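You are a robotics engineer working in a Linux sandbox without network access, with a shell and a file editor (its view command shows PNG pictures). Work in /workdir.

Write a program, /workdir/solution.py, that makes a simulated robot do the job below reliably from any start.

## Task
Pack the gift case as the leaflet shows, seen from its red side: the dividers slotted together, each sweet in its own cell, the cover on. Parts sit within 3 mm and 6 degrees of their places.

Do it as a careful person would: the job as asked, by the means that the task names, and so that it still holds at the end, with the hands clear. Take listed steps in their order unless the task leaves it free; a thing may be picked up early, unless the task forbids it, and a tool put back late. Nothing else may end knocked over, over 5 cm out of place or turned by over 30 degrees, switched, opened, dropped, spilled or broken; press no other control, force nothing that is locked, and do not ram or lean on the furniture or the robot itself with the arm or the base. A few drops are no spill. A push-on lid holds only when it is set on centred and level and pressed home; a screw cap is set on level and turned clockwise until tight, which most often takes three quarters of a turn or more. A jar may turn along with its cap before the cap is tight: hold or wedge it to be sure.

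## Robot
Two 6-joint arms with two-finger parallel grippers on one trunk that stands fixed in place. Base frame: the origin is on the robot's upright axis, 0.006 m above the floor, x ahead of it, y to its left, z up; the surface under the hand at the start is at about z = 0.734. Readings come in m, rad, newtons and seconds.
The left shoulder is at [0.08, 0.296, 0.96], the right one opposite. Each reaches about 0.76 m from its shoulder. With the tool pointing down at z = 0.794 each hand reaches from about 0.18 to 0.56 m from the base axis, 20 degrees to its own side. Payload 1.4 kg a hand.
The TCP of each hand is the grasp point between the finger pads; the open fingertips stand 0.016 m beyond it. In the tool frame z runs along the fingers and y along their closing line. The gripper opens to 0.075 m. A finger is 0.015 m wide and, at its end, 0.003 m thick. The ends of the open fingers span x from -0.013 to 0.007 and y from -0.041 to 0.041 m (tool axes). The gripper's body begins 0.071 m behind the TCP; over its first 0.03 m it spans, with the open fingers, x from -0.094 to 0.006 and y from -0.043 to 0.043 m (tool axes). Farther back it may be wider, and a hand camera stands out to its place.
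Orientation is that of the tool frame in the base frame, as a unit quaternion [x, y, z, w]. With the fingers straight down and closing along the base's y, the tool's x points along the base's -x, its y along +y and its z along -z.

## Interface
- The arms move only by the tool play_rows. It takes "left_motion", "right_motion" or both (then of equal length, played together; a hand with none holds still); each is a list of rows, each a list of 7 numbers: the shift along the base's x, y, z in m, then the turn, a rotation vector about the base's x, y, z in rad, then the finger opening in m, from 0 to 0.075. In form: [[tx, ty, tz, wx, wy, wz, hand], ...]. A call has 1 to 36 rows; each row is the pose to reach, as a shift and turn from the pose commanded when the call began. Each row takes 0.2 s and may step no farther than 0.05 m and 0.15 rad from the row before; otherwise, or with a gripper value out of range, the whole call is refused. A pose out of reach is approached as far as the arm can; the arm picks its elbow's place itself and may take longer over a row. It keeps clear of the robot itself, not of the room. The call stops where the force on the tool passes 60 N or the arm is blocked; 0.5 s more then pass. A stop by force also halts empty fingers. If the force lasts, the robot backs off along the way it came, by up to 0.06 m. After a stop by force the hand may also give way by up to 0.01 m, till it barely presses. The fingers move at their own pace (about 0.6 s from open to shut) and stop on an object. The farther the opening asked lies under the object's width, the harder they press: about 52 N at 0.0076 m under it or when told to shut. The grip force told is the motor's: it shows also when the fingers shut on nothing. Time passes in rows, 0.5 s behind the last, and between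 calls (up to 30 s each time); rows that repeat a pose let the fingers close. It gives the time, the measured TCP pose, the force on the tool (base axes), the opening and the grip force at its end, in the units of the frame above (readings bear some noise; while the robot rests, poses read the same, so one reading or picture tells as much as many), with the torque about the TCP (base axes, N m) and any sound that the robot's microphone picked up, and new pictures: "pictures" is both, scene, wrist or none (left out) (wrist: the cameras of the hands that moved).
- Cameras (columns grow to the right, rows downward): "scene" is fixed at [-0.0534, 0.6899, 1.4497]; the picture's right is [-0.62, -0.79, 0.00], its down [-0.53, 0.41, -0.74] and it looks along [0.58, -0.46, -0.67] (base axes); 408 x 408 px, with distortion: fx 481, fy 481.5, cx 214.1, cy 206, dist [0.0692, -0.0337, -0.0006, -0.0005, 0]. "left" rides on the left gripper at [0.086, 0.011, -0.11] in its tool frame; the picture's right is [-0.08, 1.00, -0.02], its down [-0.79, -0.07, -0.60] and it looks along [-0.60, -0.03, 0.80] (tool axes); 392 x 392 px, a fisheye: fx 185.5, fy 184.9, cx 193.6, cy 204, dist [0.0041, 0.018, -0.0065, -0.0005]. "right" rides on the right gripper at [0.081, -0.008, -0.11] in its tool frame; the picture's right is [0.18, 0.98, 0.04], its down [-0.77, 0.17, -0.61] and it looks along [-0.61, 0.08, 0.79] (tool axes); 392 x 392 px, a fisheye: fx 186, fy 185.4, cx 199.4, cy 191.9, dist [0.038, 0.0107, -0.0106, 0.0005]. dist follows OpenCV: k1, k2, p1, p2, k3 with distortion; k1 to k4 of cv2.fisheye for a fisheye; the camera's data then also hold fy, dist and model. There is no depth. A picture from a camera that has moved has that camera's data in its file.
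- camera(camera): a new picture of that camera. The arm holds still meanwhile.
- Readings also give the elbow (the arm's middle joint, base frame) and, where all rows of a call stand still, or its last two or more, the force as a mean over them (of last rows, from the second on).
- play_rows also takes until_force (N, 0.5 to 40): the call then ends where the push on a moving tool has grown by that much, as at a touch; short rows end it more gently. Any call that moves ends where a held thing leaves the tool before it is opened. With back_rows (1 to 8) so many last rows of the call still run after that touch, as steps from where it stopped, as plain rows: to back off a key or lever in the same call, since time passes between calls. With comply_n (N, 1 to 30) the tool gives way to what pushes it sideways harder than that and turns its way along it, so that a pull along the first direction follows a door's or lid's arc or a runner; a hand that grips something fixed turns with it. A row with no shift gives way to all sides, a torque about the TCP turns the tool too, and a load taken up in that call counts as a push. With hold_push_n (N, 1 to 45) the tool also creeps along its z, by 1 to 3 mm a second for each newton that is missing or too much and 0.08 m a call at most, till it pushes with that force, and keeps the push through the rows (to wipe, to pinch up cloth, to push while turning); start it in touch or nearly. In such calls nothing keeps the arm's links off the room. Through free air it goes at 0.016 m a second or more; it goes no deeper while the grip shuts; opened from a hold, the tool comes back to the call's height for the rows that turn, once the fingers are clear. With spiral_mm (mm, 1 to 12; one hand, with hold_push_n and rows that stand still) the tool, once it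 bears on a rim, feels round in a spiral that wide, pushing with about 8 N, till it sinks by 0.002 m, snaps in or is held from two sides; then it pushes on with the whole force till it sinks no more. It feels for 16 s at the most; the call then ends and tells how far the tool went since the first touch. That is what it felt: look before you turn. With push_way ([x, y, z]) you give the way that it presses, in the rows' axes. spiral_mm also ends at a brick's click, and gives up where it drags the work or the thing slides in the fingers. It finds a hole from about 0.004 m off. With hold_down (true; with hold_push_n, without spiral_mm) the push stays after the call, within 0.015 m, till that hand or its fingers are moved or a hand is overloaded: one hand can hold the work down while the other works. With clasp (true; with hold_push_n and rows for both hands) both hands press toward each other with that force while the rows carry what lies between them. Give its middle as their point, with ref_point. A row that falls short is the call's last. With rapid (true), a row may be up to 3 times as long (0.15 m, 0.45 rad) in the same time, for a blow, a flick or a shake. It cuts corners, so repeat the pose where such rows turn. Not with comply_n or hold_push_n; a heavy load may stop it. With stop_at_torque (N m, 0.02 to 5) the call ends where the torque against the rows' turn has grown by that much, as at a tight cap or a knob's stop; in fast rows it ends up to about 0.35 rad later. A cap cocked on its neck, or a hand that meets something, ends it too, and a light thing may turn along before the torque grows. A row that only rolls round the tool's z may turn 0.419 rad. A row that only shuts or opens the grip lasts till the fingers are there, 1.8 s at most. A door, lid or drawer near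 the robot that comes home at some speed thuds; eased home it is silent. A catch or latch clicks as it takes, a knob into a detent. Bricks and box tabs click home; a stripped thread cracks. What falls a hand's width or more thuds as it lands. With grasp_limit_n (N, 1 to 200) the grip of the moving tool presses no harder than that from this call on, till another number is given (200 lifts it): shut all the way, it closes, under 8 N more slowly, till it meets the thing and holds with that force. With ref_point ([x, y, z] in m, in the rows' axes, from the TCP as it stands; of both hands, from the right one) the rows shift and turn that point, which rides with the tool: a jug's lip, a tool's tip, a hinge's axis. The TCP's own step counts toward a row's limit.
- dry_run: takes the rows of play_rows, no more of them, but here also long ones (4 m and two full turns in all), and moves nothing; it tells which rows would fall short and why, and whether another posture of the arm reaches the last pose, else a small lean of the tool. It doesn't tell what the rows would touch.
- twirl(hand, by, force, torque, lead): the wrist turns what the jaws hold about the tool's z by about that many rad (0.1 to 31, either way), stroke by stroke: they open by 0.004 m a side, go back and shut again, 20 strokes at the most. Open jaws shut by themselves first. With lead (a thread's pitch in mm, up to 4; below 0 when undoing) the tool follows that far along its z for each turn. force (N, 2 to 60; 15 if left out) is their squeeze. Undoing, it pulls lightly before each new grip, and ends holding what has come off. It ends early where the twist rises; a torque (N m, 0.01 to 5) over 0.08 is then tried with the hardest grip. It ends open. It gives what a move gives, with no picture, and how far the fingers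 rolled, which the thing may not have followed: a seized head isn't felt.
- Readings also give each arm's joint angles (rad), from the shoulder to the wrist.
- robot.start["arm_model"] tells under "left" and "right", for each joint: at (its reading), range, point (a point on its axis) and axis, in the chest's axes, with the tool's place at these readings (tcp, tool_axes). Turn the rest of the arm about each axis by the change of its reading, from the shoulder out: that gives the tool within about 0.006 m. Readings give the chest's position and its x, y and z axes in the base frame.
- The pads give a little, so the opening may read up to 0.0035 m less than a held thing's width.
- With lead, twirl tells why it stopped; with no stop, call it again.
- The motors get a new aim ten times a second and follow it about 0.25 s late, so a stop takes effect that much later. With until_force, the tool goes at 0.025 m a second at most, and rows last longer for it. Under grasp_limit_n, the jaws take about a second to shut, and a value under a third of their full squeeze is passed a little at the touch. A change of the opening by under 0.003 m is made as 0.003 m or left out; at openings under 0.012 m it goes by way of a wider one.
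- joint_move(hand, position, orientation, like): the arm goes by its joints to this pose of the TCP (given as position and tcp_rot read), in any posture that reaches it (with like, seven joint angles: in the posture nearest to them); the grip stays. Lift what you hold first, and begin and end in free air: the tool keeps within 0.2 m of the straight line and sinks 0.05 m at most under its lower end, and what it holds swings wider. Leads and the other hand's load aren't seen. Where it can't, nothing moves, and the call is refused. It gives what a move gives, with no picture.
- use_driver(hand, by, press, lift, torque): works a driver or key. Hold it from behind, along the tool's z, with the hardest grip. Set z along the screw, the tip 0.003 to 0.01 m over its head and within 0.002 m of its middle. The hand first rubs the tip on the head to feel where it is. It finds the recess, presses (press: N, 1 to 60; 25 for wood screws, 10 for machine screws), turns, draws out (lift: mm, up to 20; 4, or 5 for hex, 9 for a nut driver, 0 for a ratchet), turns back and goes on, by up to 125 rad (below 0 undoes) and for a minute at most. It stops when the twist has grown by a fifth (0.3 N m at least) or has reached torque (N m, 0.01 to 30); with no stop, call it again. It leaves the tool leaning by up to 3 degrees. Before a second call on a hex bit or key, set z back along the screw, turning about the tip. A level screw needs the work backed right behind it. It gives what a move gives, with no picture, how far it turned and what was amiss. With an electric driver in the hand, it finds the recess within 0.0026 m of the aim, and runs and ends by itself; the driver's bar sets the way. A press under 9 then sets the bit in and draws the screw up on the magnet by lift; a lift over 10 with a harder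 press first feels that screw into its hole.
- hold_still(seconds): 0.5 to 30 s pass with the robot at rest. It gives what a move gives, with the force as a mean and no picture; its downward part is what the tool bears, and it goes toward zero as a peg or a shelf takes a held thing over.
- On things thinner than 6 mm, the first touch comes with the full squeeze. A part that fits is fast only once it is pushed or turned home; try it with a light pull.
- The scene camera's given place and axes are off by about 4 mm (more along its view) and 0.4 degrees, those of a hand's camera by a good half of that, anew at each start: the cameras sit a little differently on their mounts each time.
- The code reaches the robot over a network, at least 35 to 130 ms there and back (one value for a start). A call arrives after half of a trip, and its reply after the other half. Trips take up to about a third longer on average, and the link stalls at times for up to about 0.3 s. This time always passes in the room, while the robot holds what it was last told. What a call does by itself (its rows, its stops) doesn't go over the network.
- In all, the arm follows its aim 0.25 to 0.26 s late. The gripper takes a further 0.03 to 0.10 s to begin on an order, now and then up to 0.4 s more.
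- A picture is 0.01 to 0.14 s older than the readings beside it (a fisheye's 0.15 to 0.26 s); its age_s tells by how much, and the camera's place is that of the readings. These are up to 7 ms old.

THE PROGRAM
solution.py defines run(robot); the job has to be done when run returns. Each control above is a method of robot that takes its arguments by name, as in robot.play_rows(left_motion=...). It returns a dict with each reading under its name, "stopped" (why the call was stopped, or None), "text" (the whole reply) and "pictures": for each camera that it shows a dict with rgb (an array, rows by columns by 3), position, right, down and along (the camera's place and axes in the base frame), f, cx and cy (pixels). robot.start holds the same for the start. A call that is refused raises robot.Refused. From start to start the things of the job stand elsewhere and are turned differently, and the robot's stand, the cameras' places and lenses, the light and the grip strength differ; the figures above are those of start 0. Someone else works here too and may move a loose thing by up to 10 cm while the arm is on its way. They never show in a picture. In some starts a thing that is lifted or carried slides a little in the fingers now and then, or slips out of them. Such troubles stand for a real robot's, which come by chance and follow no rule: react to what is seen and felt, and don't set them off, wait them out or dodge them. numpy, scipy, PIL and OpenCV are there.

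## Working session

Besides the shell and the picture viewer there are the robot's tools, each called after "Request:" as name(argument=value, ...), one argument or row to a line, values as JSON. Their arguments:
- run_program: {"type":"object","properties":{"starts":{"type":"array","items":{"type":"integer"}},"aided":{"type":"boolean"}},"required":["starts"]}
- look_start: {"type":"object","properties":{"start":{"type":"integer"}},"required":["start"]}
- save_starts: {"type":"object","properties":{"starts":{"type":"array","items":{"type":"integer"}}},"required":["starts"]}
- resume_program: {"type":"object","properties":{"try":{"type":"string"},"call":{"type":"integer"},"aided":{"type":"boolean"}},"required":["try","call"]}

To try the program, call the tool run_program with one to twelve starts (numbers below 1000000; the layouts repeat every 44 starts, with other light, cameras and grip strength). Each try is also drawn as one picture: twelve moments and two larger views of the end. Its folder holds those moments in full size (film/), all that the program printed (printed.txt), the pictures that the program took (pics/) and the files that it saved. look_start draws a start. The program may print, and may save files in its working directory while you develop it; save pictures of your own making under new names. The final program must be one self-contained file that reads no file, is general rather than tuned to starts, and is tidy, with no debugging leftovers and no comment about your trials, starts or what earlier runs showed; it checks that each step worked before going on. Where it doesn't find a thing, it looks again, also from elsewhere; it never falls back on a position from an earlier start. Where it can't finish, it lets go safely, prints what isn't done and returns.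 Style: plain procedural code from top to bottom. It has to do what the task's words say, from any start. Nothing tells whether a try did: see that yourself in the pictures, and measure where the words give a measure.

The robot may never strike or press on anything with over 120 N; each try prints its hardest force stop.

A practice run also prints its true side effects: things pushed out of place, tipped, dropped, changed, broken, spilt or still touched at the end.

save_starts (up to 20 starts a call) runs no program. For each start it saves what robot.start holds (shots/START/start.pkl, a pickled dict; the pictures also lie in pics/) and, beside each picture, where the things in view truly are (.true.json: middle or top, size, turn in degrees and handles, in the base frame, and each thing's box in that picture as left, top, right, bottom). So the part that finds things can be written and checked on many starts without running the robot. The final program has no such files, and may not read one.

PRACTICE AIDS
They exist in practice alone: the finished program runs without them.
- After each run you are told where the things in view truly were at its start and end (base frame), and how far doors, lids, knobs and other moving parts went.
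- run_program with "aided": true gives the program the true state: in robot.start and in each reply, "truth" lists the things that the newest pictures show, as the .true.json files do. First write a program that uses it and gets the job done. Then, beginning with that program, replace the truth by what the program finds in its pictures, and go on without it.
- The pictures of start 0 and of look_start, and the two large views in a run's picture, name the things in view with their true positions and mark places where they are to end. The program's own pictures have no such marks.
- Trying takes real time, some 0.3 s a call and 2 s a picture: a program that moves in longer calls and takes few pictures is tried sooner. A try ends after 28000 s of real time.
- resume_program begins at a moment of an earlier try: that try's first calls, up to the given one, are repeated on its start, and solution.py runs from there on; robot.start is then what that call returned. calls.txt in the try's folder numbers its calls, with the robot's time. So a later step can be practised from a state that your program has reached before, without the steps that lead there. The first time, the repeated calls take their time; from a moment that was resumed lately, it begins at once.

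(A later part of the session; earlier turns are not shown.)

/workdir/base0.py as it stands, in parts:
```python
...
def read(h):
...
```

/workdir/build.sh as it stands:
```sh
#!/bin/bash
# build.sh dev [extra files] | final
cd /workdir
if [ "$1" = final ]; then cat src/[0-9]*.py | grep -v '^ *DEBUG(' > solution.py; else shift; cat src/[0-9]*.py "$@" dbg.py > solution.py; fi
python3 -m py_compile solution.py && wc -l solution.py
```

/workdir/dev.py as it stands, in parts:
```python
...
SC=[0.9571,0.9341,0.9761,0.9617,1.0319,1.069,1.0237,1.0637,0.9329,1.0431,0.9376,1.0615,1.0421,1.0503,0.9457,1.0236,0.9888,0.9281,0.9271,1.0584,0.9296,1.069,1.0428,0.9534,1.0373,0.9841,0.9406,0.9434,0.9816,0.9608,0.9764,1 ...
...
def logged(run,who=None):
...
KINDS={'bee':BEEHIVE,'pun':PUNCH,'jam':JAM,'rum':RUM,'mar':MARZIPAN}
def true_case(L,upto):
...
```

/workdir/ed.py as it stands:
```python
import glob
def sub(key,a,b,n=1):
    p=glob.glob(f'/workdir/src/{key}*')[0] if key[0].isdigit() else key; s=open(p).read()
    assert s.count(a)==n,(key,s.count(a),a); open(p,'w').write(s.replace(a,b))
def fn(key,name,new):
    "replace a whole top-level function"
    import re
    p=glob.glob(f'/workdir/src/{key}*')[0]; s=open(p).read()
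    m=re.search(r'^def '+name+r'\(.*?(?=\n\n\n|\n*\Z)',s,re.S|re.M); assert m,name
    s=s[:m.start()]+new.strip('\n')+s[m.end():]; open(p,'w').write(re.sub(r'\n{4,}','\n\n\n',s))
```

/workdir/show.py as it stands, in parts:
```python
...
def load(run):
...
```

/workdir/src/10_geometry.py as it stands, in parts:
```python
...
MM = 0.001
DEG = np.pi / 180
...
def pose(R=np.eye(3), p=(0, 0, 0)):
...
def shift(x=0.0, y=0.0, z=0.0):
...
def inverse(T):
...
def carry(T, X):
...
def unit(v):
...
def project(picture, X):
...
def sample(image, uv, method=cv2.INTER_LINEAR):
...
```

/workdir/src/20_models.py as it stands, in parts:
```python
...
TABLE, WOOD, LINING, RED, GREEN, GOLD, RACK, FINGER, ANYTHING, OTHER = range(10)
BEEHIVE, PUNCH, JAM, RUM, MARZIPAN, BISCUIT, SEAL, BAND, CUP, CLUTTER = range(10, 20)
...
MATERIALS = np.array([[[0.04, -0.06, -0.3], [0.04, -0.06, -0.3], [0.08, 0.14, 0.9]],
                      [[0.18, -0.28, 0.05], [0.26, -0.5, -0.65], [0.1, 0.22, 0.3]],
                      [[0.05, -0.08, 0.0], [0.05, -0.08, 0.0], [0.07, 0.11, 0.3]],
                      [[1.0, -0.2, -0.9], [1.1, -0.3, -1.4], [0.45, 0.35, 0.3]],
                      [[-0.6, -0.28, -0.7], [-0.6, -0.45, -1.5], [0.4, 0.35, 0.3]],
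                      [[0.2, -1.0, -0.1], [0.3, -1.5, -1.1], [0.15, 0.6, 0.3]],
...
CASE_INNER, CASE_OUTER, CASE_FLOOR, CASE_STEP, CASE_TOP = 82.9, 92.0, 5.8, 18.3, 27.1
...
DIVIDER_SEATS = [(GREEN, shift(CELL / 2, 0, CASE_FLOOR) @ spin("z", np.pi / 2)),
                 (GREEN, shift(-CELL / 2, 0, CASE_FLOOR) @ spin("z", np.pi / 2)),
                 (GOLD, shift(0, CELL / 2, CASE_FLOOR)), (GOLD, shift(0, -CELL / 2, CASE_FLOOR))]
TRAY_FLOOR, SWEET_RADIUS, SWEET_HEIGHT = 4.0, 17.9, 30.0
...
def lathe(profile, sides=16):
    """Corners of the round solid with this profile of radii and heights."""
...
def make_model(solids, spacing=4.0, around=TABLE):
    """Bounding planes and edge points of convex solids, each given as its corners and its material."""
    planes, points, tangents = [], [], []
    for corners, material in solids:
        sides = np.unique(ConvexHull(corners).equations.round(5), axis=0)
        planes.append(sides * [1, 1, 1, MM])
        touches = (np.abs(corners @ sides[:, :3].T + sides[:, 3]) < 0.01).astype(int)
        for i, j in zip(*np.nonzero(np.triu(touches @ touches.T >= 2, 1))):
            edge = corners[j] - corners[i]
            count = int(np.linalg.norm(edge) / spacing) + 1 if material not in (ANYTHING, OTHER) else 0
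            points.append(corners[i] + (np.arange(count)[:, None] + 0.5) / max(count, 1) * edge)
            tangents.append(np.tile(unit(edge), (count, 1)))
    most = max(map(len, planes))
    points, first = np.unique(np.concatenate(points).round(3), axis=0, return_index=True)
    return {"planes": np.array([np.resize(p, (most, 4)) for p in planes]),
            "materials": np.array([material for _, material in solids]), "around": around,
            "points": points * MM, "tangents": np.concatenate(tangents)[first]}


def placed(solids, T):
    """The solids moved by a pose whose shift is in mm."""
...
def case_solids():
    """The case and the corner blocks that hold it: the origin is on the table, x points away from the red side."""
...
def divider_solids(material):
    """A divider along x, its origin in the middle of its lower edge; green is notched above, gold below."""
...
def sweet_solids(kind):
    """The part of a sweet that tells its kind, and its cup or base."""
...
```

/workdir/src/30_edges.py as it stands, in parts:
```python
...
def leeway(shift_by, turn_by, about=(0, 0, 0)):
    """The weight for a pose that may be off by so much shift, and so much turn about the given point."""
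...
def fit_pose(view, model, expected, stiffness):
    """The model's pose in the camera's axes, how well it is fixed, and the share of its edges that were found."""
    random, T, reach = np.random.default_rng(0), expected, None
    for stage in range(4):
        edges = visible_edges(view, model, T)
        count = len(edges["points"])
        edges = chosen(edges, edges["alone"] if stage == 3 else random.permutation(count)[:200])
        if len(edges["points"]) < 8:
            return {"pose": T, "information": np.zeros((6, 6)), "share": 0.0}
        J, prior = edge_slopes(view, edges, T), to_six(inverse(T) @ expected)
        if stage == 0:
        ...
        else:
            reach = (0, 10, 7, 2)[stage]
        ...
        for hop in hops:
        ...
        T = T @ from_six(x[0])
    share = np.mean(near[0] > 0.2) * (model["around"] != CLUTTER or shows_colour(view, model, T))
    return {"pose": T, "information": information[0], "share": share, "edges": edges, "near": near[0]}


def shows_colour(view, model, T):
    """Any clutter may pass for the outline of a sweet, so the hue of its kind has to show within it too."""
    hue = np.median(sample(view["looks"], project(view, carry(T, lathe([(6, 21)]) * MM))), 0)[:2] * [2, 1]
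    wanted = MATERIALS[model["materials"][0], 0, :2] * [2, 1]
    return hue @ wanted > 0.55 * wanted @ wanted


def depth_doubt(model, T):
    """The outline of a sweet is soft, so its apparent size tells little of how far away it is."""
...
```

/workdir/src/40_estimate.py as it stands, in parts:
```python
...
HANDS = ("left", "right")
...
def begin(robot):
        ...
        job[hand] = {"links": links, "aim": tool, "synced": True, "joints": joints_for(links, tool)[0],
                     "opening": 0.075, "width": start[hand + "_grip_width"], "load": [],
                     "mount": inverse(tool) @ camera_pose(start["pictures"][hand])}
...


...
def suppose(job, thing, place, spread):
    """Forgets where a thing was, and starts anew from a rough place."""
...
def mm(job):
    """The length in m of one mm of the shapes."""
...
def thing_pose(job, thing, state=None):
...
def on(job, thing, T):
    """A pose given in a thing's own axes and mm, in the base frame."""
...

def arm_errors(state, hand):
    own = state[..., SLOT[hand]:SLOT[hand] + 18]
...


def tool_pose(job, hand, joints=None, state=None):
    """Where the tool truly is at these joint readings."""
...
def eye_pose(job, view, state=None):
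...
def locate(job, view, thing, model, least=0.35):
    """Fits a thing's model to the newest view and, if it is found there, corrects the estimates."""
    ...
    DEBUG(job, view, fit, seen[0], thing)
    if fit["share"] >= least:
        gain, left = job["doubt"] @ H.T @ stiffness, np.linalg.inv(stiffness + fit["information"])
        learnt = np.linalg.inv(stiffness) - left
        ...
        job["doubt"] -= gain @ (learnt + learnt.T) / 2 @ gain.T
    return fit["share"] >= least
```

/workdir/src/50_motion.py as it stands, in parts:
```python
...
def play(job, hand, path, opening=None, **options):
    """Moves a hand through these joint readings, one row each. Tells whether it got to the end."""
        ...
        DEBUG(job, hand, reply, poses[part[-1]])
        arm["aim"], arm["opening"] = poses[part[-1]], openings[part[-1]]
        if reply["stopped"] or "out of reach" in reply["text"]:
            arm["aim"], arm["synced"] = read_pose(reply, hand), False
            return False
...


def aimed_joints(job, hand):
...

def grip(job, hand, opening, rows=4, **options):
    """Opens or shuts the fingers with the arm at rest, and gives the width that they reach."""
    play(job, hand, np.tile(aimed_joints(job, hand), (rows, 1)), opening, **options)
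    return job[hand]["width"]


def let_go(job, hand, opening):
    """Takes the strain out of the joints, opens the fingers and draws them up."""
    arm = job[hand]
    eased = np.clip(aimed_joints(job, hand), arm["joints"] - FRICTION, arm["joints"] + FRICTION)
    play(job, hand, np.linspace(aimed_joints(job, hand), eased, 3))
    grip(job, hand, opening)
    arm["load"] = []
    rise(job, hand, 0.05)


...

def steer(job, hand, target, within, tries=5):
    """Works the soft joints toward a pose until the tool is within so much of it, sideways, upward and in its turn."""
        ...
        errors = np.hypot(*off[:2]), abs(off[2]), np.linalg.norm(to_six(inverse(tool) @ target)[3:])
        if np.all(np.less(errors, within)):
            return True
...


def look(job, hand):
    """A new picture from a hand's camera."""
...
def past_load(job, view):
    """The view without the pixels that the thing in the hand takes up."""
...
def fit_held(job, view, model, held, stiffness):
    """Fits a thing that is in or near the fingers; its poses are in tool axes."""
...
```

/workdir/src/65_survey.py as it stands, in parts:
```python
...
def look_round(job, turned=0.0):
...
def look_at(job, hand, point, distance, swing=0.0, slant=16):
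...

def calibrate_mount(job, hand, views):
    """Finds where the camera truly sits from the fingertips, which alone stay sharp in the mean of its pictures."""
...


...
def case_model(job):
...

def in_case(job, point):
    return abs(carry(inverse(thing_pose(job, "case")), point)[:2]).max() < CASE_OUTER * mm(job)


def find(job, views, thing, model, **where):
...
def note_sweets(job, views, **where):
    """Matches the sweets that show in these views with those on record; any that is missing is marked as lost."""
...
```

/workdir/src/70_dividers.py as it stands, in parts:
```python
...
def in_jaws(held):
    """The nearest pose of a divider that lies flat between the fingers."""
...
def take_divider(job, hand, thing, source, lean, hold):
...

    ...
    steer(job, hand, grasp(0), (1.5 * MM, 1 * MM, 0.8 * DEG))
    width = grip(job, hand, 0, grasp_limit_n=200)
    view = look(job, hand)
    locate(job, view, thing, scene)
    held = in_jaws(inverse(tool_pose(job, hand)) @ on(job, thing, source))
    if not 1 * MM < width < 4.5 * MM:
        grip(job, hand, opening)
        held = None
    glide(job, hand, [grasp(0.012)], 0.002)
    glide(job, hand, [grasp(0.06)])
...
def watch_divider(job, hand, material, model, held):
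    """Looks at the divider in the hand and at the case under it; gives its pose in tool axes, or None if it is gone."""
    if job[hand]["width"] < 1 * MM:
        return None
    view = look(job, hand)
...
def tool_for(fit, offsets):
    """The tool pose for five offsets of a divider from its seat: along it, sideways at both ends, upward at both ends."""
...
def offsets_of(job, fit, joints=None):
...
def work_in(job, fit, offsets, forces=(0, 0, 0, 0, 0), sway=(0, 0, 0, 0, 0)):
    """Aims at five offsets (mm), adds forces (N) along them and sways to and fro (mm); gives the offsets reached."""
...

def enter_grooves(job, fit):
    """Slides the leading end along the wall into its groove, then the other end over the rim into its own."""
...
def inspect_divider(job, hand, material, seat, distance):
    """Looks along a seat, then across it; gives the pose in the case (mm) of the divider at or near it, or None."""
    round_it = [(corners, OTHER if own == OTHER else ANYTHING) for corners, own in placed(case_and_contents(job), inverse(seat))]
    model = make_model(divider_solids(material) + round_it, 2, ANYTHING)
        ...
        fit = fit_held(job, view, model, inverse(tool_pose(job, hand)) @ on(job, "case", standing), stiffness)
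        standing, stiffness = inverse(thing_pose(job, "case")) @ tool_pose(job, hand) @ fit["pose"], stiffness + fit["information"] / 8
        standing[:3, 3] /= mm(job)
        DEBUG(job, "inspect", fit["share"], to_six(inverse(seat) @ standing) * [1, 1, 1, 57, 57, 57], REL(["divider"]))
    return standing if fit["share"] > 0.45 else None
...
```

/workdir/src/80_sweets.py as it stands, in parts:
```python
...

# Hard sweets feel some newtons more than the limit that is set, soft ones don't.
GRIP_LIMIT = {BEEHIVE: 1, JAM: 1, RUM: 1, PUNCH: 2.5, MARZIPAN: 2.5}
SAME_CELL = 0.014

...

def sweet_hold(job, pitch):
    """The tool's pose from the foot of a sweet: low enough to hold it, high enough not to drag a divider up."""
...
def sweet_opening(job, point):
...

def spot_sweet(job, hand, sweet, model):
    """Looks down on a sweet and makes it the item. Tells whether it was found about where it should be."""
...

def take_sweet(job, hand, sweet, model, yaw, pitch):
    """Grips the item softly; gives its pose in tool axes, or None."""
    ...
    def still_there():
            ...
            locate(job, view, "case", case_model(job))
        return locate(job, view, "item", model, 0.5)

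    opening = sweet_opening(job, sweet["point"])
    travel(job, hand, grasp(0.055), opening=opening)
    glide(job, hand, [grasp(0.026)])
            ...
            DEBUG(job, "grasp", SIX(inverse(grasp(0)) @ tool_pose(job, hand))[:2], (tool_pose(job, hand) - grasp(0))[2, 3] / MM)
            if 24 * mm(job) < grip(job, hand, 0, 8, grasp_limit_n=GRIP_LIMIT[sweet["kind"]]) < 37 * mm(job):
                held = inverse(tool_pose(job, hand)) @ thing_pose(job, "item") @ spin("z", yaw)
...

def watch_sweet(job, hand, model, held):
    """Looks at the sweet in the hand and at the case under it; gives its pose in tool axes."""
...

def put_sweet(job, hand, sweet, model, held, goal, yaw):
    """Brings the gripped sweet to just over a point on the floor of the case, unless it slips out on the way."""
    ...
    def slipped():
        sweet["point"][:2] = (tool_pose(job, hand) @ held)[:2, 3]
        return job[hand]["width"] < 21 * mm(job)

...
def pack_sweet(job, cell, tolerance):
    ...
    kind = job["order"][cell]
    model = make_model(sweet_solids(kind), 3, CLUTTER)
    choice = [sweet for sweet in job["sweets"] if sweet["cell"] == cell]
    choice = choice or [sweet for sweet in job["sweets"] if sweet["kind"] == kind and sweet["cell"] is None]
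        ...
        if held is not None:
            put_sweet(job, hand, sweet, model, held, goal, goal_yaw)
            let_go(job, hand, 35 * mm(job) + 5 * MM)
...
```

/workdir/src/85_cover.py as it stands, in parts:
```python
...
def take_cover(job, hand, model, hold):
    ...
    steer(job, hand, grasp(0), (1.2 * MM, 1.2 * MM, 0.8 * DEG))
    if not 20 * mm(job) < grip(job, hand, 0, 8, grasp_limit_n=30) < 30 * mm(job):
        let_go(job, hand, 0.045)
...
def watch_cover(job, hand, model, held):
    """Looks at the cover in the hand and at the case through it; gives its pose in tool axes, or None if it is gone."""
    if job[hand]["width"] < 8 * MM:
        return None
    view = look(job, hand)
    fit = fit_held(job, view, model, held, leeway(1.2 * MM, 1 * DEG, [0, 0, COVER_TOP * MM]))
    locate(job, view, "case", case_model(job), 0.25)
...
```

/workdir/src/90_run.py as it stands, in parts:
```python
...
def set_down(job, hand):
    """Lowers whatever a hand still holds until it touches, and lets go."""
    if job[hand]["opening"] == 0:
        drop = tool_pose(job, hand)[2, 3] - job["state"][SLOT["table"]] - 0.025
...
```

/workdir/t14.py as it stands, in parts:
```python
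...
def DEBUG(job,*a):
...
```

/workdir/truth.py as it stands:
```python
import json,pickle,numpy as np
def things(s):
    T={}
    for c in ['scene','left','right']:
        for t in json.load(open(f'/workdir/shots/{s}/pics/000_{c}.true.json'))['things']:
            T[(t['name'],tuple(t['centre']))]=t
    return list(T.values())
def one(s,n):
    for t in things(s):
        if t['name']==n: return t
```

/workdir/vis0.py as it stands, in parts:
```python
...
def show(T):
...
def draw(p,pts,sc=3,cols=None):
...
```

```bash
cd /workdir && cat > e1.py <<'EOF'
from ed import *
# --- occlusion-aware sweet model, colour check
sub('20',"if material not in (ANYTHING, OTHER) else 0","if material not in (ANYTHING, OTHER, CLUTTER) else 0")
fn('30','shows_colour','''
def shows_colour(view, model, T):
    """Any clutter may pass for the outline of a sweet, so the hue of its kind has to show within it too."""
    core = lathe([(5, z) for z in range(12, 25, 2)]) * MM
    hues = sample(view["looks"], project(view, carry(T, core)))[:, :2] * [2, 1]
    wanted = MATERIALS[model["materials"][0], 0, :2] * [2, 1]
    return np.percentile(hues @ wanted, 85) > 0.6 * wanted @ wanted
''')
sub('40','''def arm_errors(state, hand):''','''def within(job, thing, T):
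    """A pose given in the base frame, in a thing's own axes and mm."""
    T = inverse(thing_pose(job, thing)) @ T
    return pose(T[:3, :3], T[:3, 3] / mm(job))


def arm_errors(state, hand):''')
sub('40','''"width": start[hand + "_grip_width"], "load": [],''','''"width": start[hand + "_grip_width"], "holding": False, "load": [],''')
sub('50','''def steer(job, hand, target, within, tries=5):''','''def steer(job, hand, target, limits, tries=5):''')
sub('50','np.less(errors, within)','np.less(errors, limits)')
sub('50','''        arm["aim"], arm["opening"] = poses[part[-1]], openings[part[-1]]
''','''        arm["aim"], arm["opening"] = poses[part[-1]], openings[part[-1]]
        arm["holding"] &= arm["width"] > 1 * MM and "left the tool" not in reply["text"]
''')
sub('50','''    arm["load"] = []
''','''    arm["holding"], arm["load"] = False, []
''')
fn('50','grip','''
def grip(job, hand, opening, rows=4, **options):
    """Opens or shuts the fingers with the arm at rest."""
    play(job, hand, np.tile(aimed_joints(job, hand), (rows, 1)), opening, **options)


def seize(job, hand, force, thinnest, thickest, opening=0.0):
    """Shuts the fingers, and tells whether they came to rest on something of the expected thickness."""
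    grip(job, hand, opening, 8, grasp_limit_n=force)
    job[hand]["holding"] = thinnest < job[hand]["width"] < thickest
    return job[hand]["holding"]
''')
fn('65','case_and_contents','''
def case_and_dividers(job):
    seated = [DIVIDER_SEATS[number] for number in job["packed"]]
    return sum((placed(divider_solids(material), seat) for material, seat in seated), case_solids())


def case_and_contents(job):
    feet = [within(job, "case", shift(*sweet["point"]))[:3, 3] for sweet in job["sweets"] if in_case(job, sweet["point"])]
    return case_and_dividers(job) + [(lathe([(19, 0), (19, 26)], 8) + foot, OTHER) for foot in feet]
''')
fn('65','in_case','''
def in_case(job, point):
    return abs(within(job, "case", shift(*point))[:2, 3]).max() < CASE_OUTER
''')
# --- dividers
sub('70','''    width = grip(job, hand, 0, grasp_limit_n=200)
    view = look(job, hand)
    locate(job, view, thing, scene)
    held = in_jaws(inverse(tool_pose(job, hand)) @ on(job, thing, source))
    if not 1 * MM < width < 4.5 * MM:
        grip(job, hand, opening)
        held = None
''','''    if not seize(job, hand, 200, 1 * MM, 4.5 * MM):
        let_go(job, hand, opening)
        return None
    locate(job, look(job, hand), thing, scene)
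    held = in_jaws(inverse(tool_pose(job, hand)) @ on(job, thing, source))
''')
sub('70','''    if job[hand]["width"] < 1 * MM:
''','''    if not job[hand]["holding"]:
''')
fn('70','enter_grooves','''
def enter_grooves(job, fit, deeper=0):
    """Slides the leading end along the wall into its groove, then the other end over the rim into its own."""
    rim = (CASE_TOP - CASE_FLOOR) * mm(job) / MM
    low = rim - np.clip(0.7 / (abs(fit["lean"][2, 1]) + 0.01), 3, 9) - deeper
    work_in(job, fit, [-5, 0, 0, rim + 3, rim + 15])
    steer(job, fit["hand"], tool_for(fit, np.array([-5, 0, 0, low, rim + 6]) * MM), (1.5 * MM, 1 * MM, 0.6 * DEG), 4)
    DEBUG(job, "now", offsets_of(job, fit) / MM)
    for wide in (2, 3, 4):
        rode_over = work_in(job, fit, [0, 0, 0, low, rim + 5], [2, 0, 0, 0, 0], [0, wide, wide / 3, 0, 0])[0] > 8
        if rode_over:
            return deeper < 5 and enter_grooves(job, fit, deeper + 2.5)
        if work_in(job, fit, [0.5, 0, 0, low, rim - 3], [1, 0, 0, 0, -1.5], [0, 0, wide, 0, 0])[3:].max() < rim - 2.5:
            return True
    return False
''')
sub('70','''        standing, stiffness = inverse(thing_pose(job, "case")) @ tool_pose(job, hand) @ fit["pose"], stiffness + fit["information"] / 8
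        standing[:3, 3] /= mm(job)
''','''        standing, stiffness = within(job, "case", tool_pose(job, hand) @ fit["pose"]), stiffness + fit["information"] / 8
''')
# --- sweets
sub('80','''# Hard sweets feel some newtons more than the limit that is set, soft ones don't.
GRIP_LIMIT = {BEEHIVE: 1, JAM: 1, RUM: 1, PUNCH: 2.5, MARZIPAN: 2.5}
''','''# The limit of the grip's force for each kind, and the width (mm) beyond which a soft sweet is never squeezed.
SWEET_GRIPS = {BEEHIVE: (1, 0), JAM: (1, 0), RUM: (1, 0), PUNCH: (1.5, 28.3), MARZIPAN: (1.5, 30.8)}
''')
sub('80','''def sweet_hold(job, pitch):''','''def sweet_model(job, sweet, T):
    """The model of a sweet at a pose in the base frame, with the things near it that may hide part of it."""
    near = case_and_dividers(job)
    for other in job["sweets"]:
        if other is not sweet:
            near += placed(sweet_solids(other["kind"]), within(job, "case", shift(*other["point"])))
    near = [(corners, CLUTTER) for corners, _ in placed(near, inverse(within(job, "case", T)))
            if (corners.min(0) < 50).all() and (corners.max(0) > [-50, -50, 13]).all()]
    return make_model(sweet_solids(sweet["kind"]) + near, 3, CLUTTER)


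def sweet_hold(job, pitch):''')
fn('80','spot_sweet','''
def spot_sweet(job, hand, sweet):
    """Looks down on a sweet and makes it the item. Tells whether it was found about where it should be."""
    expected = sweet["point"].copy()
    for distance, swing in ((0.18, 0), (0.2, 0.7), (0.28, -0.7)):
        view = look_at(job, best_eye(job, hand, expected), expected + [0, 0, 0.015], distance, swing)
        inside = in_case(job, expected)
        if inside:
            locate(job, view, "case", case_model(job))
        sweet["lost"] = True
        note_sweets(job, [view], centre=expected, reach=0.16)
        if sweet["lost"]:
            continue
        if np.linalg.norm(sweet["point"] - expected) > 0.025:
            return False
        floor = (CASE_FLOOR if inside else TRAY_FLOOR) * mm(job)
        suppose(job, "item", [*sweet["point"][:2], floor, 0], [3 * MM, 3 * MM, 0 if inside else 1 * MM, 0])
        if locate(job, view, "item", sweet_model(job, sweet, thing_pose(job, "item")), 0.55):
            sweet["point"] = thing_pose(job, "item")[:3, 3]
            return True
    if sweet["lost"]:
        note_sweets(job, look_round(job))
    return False
''')
sub('65','''def calibrate_mount(''','''def best_eye(job, hand, point):
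    """This hand, unless it is too far away to look down on a point and the other one is clearly nearer."""
    away = {one: np.linalg.norm((point - job[one]["links"]["root"])[:2]) for one in HANDS}
    return min(HANDS, key=lambda one: max(away[one], 0.5) + 0.04 * (one != hand))


def calibrate_mount(''')
sub('80','def take_sweet(job, hand, sweet, model, yaw, pitch):','def take_sweet(job, hand, sweet, yaw, pitch):')
sub('80','''return locate(job, view, "item", model, 0.5)''','''return locate(job, view, "item", sweet_model(job, sweet, thing_pose(job, "item")), 0.5)''')
sub('80','''    opening = sweet_opening(job, sweet["point"])
''','''    opening, (force, narrowest) = sweet_opening(job, sweet["point"]), SWEET_GRIPS[sweet["kind"]]
''')
sub('80','''if 24 * mm(job) < grip(job, hand, 0, 8, grasp_limit_n=GRIP_LIMIT[sweet["kind"]]) < 37 * mm(job):''','''if seize(job, hand, force, 24 * mm(job), 37 * mm(job), narrowest * mm(job)):''')
sub('80','''def watch_sweet(job, hand, model, held):''','''def watch_sweet(job, hand, sweet, held):''')
sub('80','''    view = look(job, hand)
    fit = fit_held(job, view, model,''','''    view, model = look(job, hand), sweet_model(job, sweet, tool_pose(job, hand) @ held)
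    fit = fit_held(job, view, model,''')
sub('80','def put_sweet(job, hand, sweet, model, held, goal, yaw):','def put_sweet(job, hand, sweet, held, goal, yaw):')
sub('80','''return job[hand]["width"] < 21 * mm(job)''','''return not job[hand]["holding"]''')
sub('80','watch_sweet(job, hand, model, held)','watch_sweet(job, hand, sweet, held)',2)
sub('80','''    model = make_model(sweet_solids(kind), 3, CLUTTER)
''','')
sub('80','spot_sweet(job, hand, sweet, model)','spot_sweet(job, hand, sweet)')
sub('80','take_sweet(job, hand, sweet, model, yaw, pitch)','take_sweet(job, hand, sweet, yaw, pitch)')
sub('80','put_sweet(job, hand, sweet, model, held, goal, goal_yaw)','put_sweet(job, hand, sweet, held, goal, goal_yaw)')
# --- cover
sub('85','if not 20 * mm(job) < grip(job, hand, 0, 8, grasp_limit_n=30) < 30 * mm(job):','if not seize(job, hand, 30, 20 * mm(job), 30 * mm(job)):')
sub('85','''if job[hand]["width"] < 8 * MM:''','''if not job[hand]["holding"]:''',2)
sub('90','''if job[hand]["opening"] == 0:''','''if job[hand]["holding"]:''')
EOF
python3 e1.py && ./build.sh dev x.py && python3 names.py | grep -v "unused local"; grep -n "within" src/*.py | grep -v '"""'
```

```text
1723 solution.py
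unused: []
src/40_estimate.py:73:def within(job, thing, T):
src/65_survey.py:52:    feet = [within(job, "case", shift(*sweet["point"]))[:3, 3] for sweet in job["sweets"] if in_case(job, sweet["point"])]
src/65_survey.py:61:    return abs(within(job, "case", shift(*point))[:2, 3]).max() < CASE_OUTER
src/70_dividers.py:192:        standing, stiffness = within(job, "case", tool_pose(job, hand) @ fit["pose"]), stiffness + fit["information"] / 8
src/80_sweets.py:18:            near += placed(sweet_solids(other["kind"]), within(job, "case", shift(*other["point"])))
src/80_sweets.py:19:    near = [(corners, CLUTTER) for corners, _ in placed(near, inverse(within(job, "case", T)))
```

```bash
cd /workdir && python3 - <<'EOF'
from ed import *
sub('80','''        if other is not sweet:
            near +=''','''        if other is not sweet and not other["lost"]:
            near +=''')
EOF
cat > t18.py <<'EOF'
# replay all sweet fits of logged runs with the present code; error vs truth in case axes
exec(open('dev.py').read())
import copy,collections
F={}
def DEBUG(job,*a):
    if len(a)==4 and isinstance(a[1],dict): F[a[3]]=a[1]
R=collections.defaultdict(list)
for run in sys.argv[1:]:
    L=show.load(run); s=SC[int(run.split('start')[1])%44]*MM
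    for l,_,v in logged(run,lambda l:l['who']=='watch_sweet' or {'case','item'}<={f[0] for f in l['fits']}):
        O={f[0]:f for f in l['fits']}; W,_=true_case(L,l['call']); h=v['hand']; k='held' if 'held' in O else 'item'
        if k not in O or 'case' not in O or len(O[k][2])>150: continue
        old=(inverse(O['case'][3])@O[k][3])[:3,3]/MM
        t=min([t for t in l['truth'] if t['name'][:3] in KINDS],key=lambda t:np.linalg.norm(carry(inverse(W),t['centre'])/s-old)); n=t['name'][:3]
        tr=carry(inverse(W),[*t['centre'][:2],t['foot_top_z'][0]])/s; row=[]
        for occl in (0,1):
            job=copy.deepcopy(l['job']); p=on(job,'case',shift(*old))[:3,3]
            sw=min([x for x in job['sweets'] if x['kind']==KINDS[n]],key=lambda x:np.linalg.norm(x['point']-p))
            M=lambda T: sweet_model(job,sw,T) if occl else make_model(sweet_solids(KINDS[n]),3,CLUTTER)
            if k=='held':
                held=job[h]['mount']@pose(O['held'][4][:3,:3],O['held'][4][:3,3]*mm(job)/MM)
                f=fit_held(job,v,M(tool_pose(job,h)@held),held,leeway(np.array([1,0.4,1.5])*MM,np.array([0.2,0.2,0.01])*DEG)); held=f['pose'] if f['share']>0.5 else held
                job[h]["load"] = [carry(held, lathe([(SWEET_RADIUS, 0), (SWEET_RADIUS, SWEET_HEIGHT)], 8) * mm(job))]
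                locate(job, past_load(job, v), "case", case_model(job)); est=within(job,'case',tool_pose(job,h)@held)[:3,3]
            else:
                locate(job,v,'case',case_model(job))
                if l['who']!='still_there': suppose(job,'item',[*p[:2],CASE_FLOOR*mm(job),0],[3*MM,3*MM,0,0])
                locate(job,v,'item',M(thing_pose(job,'item'))); est=within(job,'case',thing_pose(job,'item'))[:3,3]
            r=unit((within(job,'case',eye_pose(job,v))[:3,3]-est)[:2]); e=est-tr
            row+=[-e[:2]@r,e[:2]@[r[1],-r[0]],e[2],F[k]['share']]
        R[(l['who'],'low' if k=='held' and tr[2]<20 else '',n)].append(row)
np.set_printoptions(precision=2)
for n in sorted(R): a=np.array(R[n]); print(*n,len(a),'mean',a.mean(0),'sd',a.std(0),'min',a[:,[3,7]].min(0))
EOF
time python3 t18.py 014_start24 014_start30 016_start9 016_start20
```

```text
Traceback (most recent call last):
  File "/workdir/t18.py", line 24, in <module>
    locate(job, past_load(job, v), "case", case_model(job)); est=within(job,'case',tool_pose(job,h)@held)[:3,3]
                                           ~~~~~~~~~~^^^^^
  File "/workdir/src/65_survey.py", line 57, in case_model
    return make_model(case_and_contents(job))
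                      ~~~~~~~~~~~~~~~~~^^^^^
  File "/workdir/src/65_survey.py", line 53, in case_and_contents
    return case_and_dividers(job) + [(lathe([(19, 0), (19, 26)], 8) + foot, OTHER) for foot in feet]
           ~~~~~~~~~~~~~~~~~^^^^^
  File "/workdir/src/65_survey.py", line 47, in case_and_dividers
    seated = [DIVIDER_SEATS[number] for number in job["packed"]]
              ~~~~~~~~~~~~~^^^^^^^^
TypeError: list indices must be integers or slices, not tuple

real	0m0.569s
user	0m0.679s
sys	0m0.057s
```

```bash
cd /workdir && sed -i "s/job=copy.deepcopy(l\['job'\]); p=/job=copy.deepcopy(l['job']); job['packed']={0,1,2,3}; p=/" t18.py && time python3 t18.py 014_start24 014_start30 016_start9 016_start20
```

```text
look_at  bee 22 mean [ 0.63 -0.63  0.08  0.93  0.58 -0.63  0.08  0.94] sd [0.53 0.39 0.19 0.05 0.53 0.39 0.19 0.05] min [0.82 0.83]
look_at  jam 7 mean [-0.7  -0.14  0.27  0.94 -0.72 -0.13  0.27  0.94] sd [0.63 0.58 0.29 0.03 0.63 0.58 0.29 0.03] min [0.89 0.9 ]
look_at  mar 4 mean [ 0.51 -0.6   0.19  0.97  0.51 -0.6   0.19  0.97] sd [0.11 0.44 0.28 0.03 0.11 0.44 0.28 0.03] min [0.93 0.93]
look_at  pun 11 mean [0.45 0.   0.21 0.94 0.45 0.   0.21 0.94] sd [0.66 0.56 0.29 0.07 0.66 0.56 0.29 0.07] min [0.78 0.78]
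look_at  rum 6 mean [-0.33 -0.33  0.35  0.9  -0.33 -0.33  0.35  0.9 ] sd [0.46 0.27 0.33 0.05 0.46 0.27 0.33 0.05] min [0.82 0.82]
still_there  jam 2 mean [-1.14 -0.27  0.04  0.73 -1.14 -0.26  0.04  0.82] sd [0.   0.   0.   0.03 0.   0.01 0.   0.04] min [0.7  0.79]
still_there  pun 2 mean [0.43 0.45 0.05 0.9  0.43 0.44 0.05 0.91] sd [0.05 0.02 0.   0.04 0.05 0.01 0.   0.03] min [0.87 0.89]
watch_sweet  bee 15 mean [ 0.33 -0.17  0.59  0.95  0.33 -0.17  0.59  0.95] sd [1.38 0.72 1.18 0.07 1.38 0.72 1.18 0.07] min [0.74 0.74]
watch_sweet  jam 10 mean [ 0.48 -0.65  0.78  0.59  0.48 -0.65  0.78  0.59] sd [0.85 1.06 0.84 0.39 0.85 1.06 0.84 0.39] min [0. 0.]
watch_sweet  mar 7 mean [ 1.29 -0.88 -0.03  0.98  1.29 -0.88 -0.03  0.98] sd [1.19 0.57 1.07 0.02 1.19 0.57 1.07 0.02] min [0.95 0.95]
watch_sweet  pun 18 mean [0.07 0.17 0.59 0.77 0.07 0.17 0.59 0.77] sd [1.65 0.58 1.64 0.12 1.65 0.58 1.64 0.12] min [0.52 0.52]
watch_sweet  rum 12 mean [-0.14 -0.96  0.64  0.87 -0.14 -0.96  0.64  0.87] sd [0.56 0.52 0.57 0.04 0.56 0.52 0.57 0.04] min [0.81 0.81]
watch_sweet low bee 1 mean [-1.27 -0.66  1.11  0.3  -1.27 -0.66  1.11  0.3 ] sd [0. 0. 0. 0. 0. 0. 0. 0.] min [0.3 0.3]
watch_sweet low jam 3 mean [-0.3   0.26 -0.02  0.8  -0.33  0.21 -0.03  0.84] sd [0.95 0.17 0.47 0.1  0.9  0.12 0.46 0.1 ] min [0.66 0.7 ]
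watch_sweet low mar 1 mean [-0.17 -1.08  0.44  0.92 -0.17 -1.08  0.44  0.89] sd [0. 0. 0. 0. 0. 0. 0. 0.] min [0.92 0.89]
watch_sweet low pun 3 mean [-1.15 -0.35  2.78  0.6  -1.15 -0.39  3.1   0.82] sd [1.5  0.54 2.86 0.22 1.5  0.53 3.55 0.09] min [0.4  0.69]
real	1m5.322s
user	2m5.152s
sys	0m4.207s
```

```bash
cd /workdir && cat > t19.py <<'EOF'
exec(open('dev.py').read())
ims=[]
for run in sys.argv[1:]:
    L=show.load(run); s=SC[int(run.split('start')[1])%44]*MM
    for l,_,v in logged(run,lambda l:l['who']=='watch_sweet'):
        O={f[0]:f for f in l['fits']}; W,_=true_case(L,l['call'])
        if 'held' not in O or 'case' not in O: continue
        T=O['held'][3]; old=(inverse(O['case'][3])@T)[:3,3]/MM
        t=min([t for t in l['truth'] if t['name'][:3] in KINDS],key=lambda t:np.linalg.norm(carry(inverse(W),t['centre'])/s-old)); n=t['name'][:3]
        if n!='jam' and old[2]>20: continue
        core = lathe([(5, z) for z in range(12, 25, 2)]) * MM; uv=project(v, carry(T, core))
        hues = sample(v["looks"], uv)[:, :2] * [2, 1]; w=MATERIALS[KINDS[n],0,:2]*[2,1]
        print(run,l['call'],n,np.percentile(hues@w/(w@w),[50,85,95,100]))
        c=uv.mean(0).astype(int); im=draw(v,[O['held'][1][~O['held'][2]],O['held'][1][O['held'][2]]],2)
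        ims.append(im[2*c[1]-100:2*c[1]+100,2*c[0]-100:2*c[0]+100])
ims+= [ims[0]*0]*(-len(ims)%6)
cv2.imwrite('v/a.png',np.vstack([np.hstack(ims[i:i+6]) for i in range(0,len(ims),6)]))
EOF
python3 t19.py 014_start24 014_start30 016_start9 016_start20
```

```text
014_start24 245 jam [0.101 0.457 0.611 0.639]
014_start24 247 jam [0.095 0.376 0.541 0.625]
014_start24 709 jam [0.884 1.098 1.135 1.179]
014_start24 714 jam [0.859 1.114 1.139 1.184]
014_start30 154 jam [0.5   0.807 0.838 0.868]
014_start30 157 jam [0.508 0.774 0.829 0.857]
014_start30 432 jam [0.279 0.866 0.908 0.926]
014_start30 434 jam [0.198 0.851 0.9   0.94 ]
016_start9 161 jam [0.542 0.805 0.859 0.921]
016_start9 168 jam [0.492 0.736 0.782 0.838]
016_start9 193 jam [0.557 1.022 1.095 1.109]
016_start9 226 pun [2.049 2.231 2.312 2.375]
016_start9 262 bee [0.808 0.937 1.009 1.046]
016_start9 294 pun [0.934 2.104 2.388 2.488]
016_start9 320 pun [1.226 2.187 2.377 2.432]
016_start9 348 mar [1.42  1.663 1.785 1.868]
016_start20 164 jam [0.109 0.489 0.551 0.616]
016_start20 167 jam [0.126 0.621 0.665 0.744]
```

View /workdir/v/a.png

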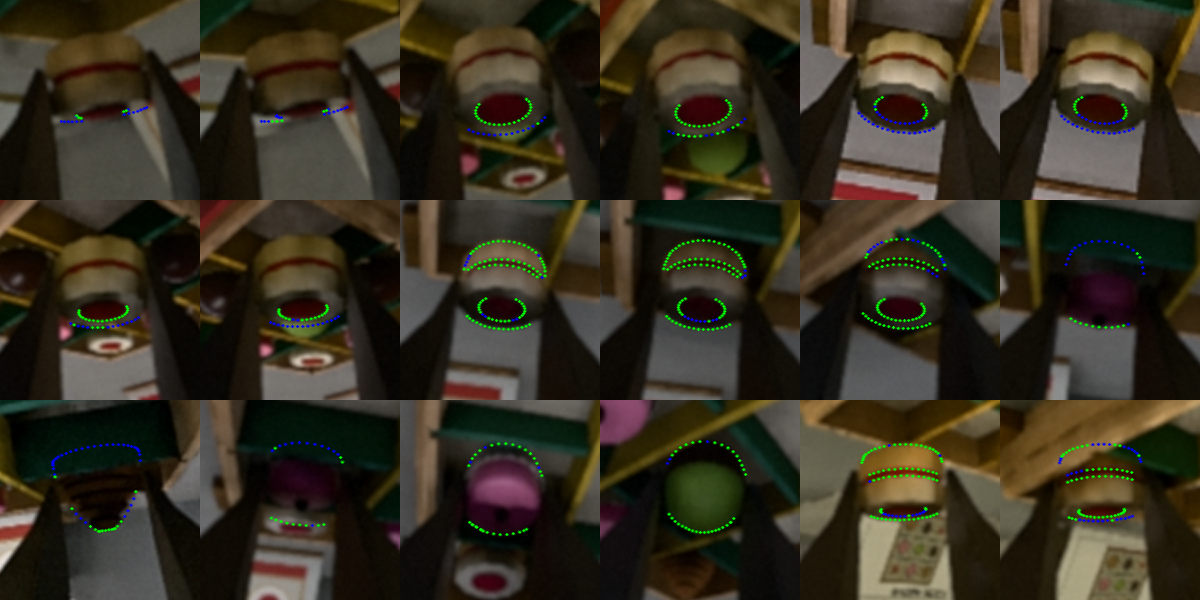

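```bash
cd /workdir && python3 - <<'EOF'
from ed import *
sub('30','''    share = np.mean(near[0] > 0.2) * (model["around"] != CLUTTER or shows_colour(view, model, T))
    return {"pose": T, "information": information[0], "share": share,''','''    return {"pose": T, "information": information[0], "share": np.mean(near[0] > 0.2),''')
sub('30','''    return np.percentile(hues @ wanted, 85) > 0.6 * wanted @ wanted''','''    return np.percentile(hues @ unit(wanted), 85) > min(0.6 * np.linalg.norm(wanted), 0.9)''')
sub('40','''    if fit["share"] >= least:
''','''    found = fit["share"] >= least and (model["around"] != CLUTTER or shows_colour(view, model, fit["pose"]))
    if found:
''')
sub('40','''    return fit["share"] >= least''','''    return found''')
EOF
./build.sh dev x.py
```

```text
1723 solution.py
```

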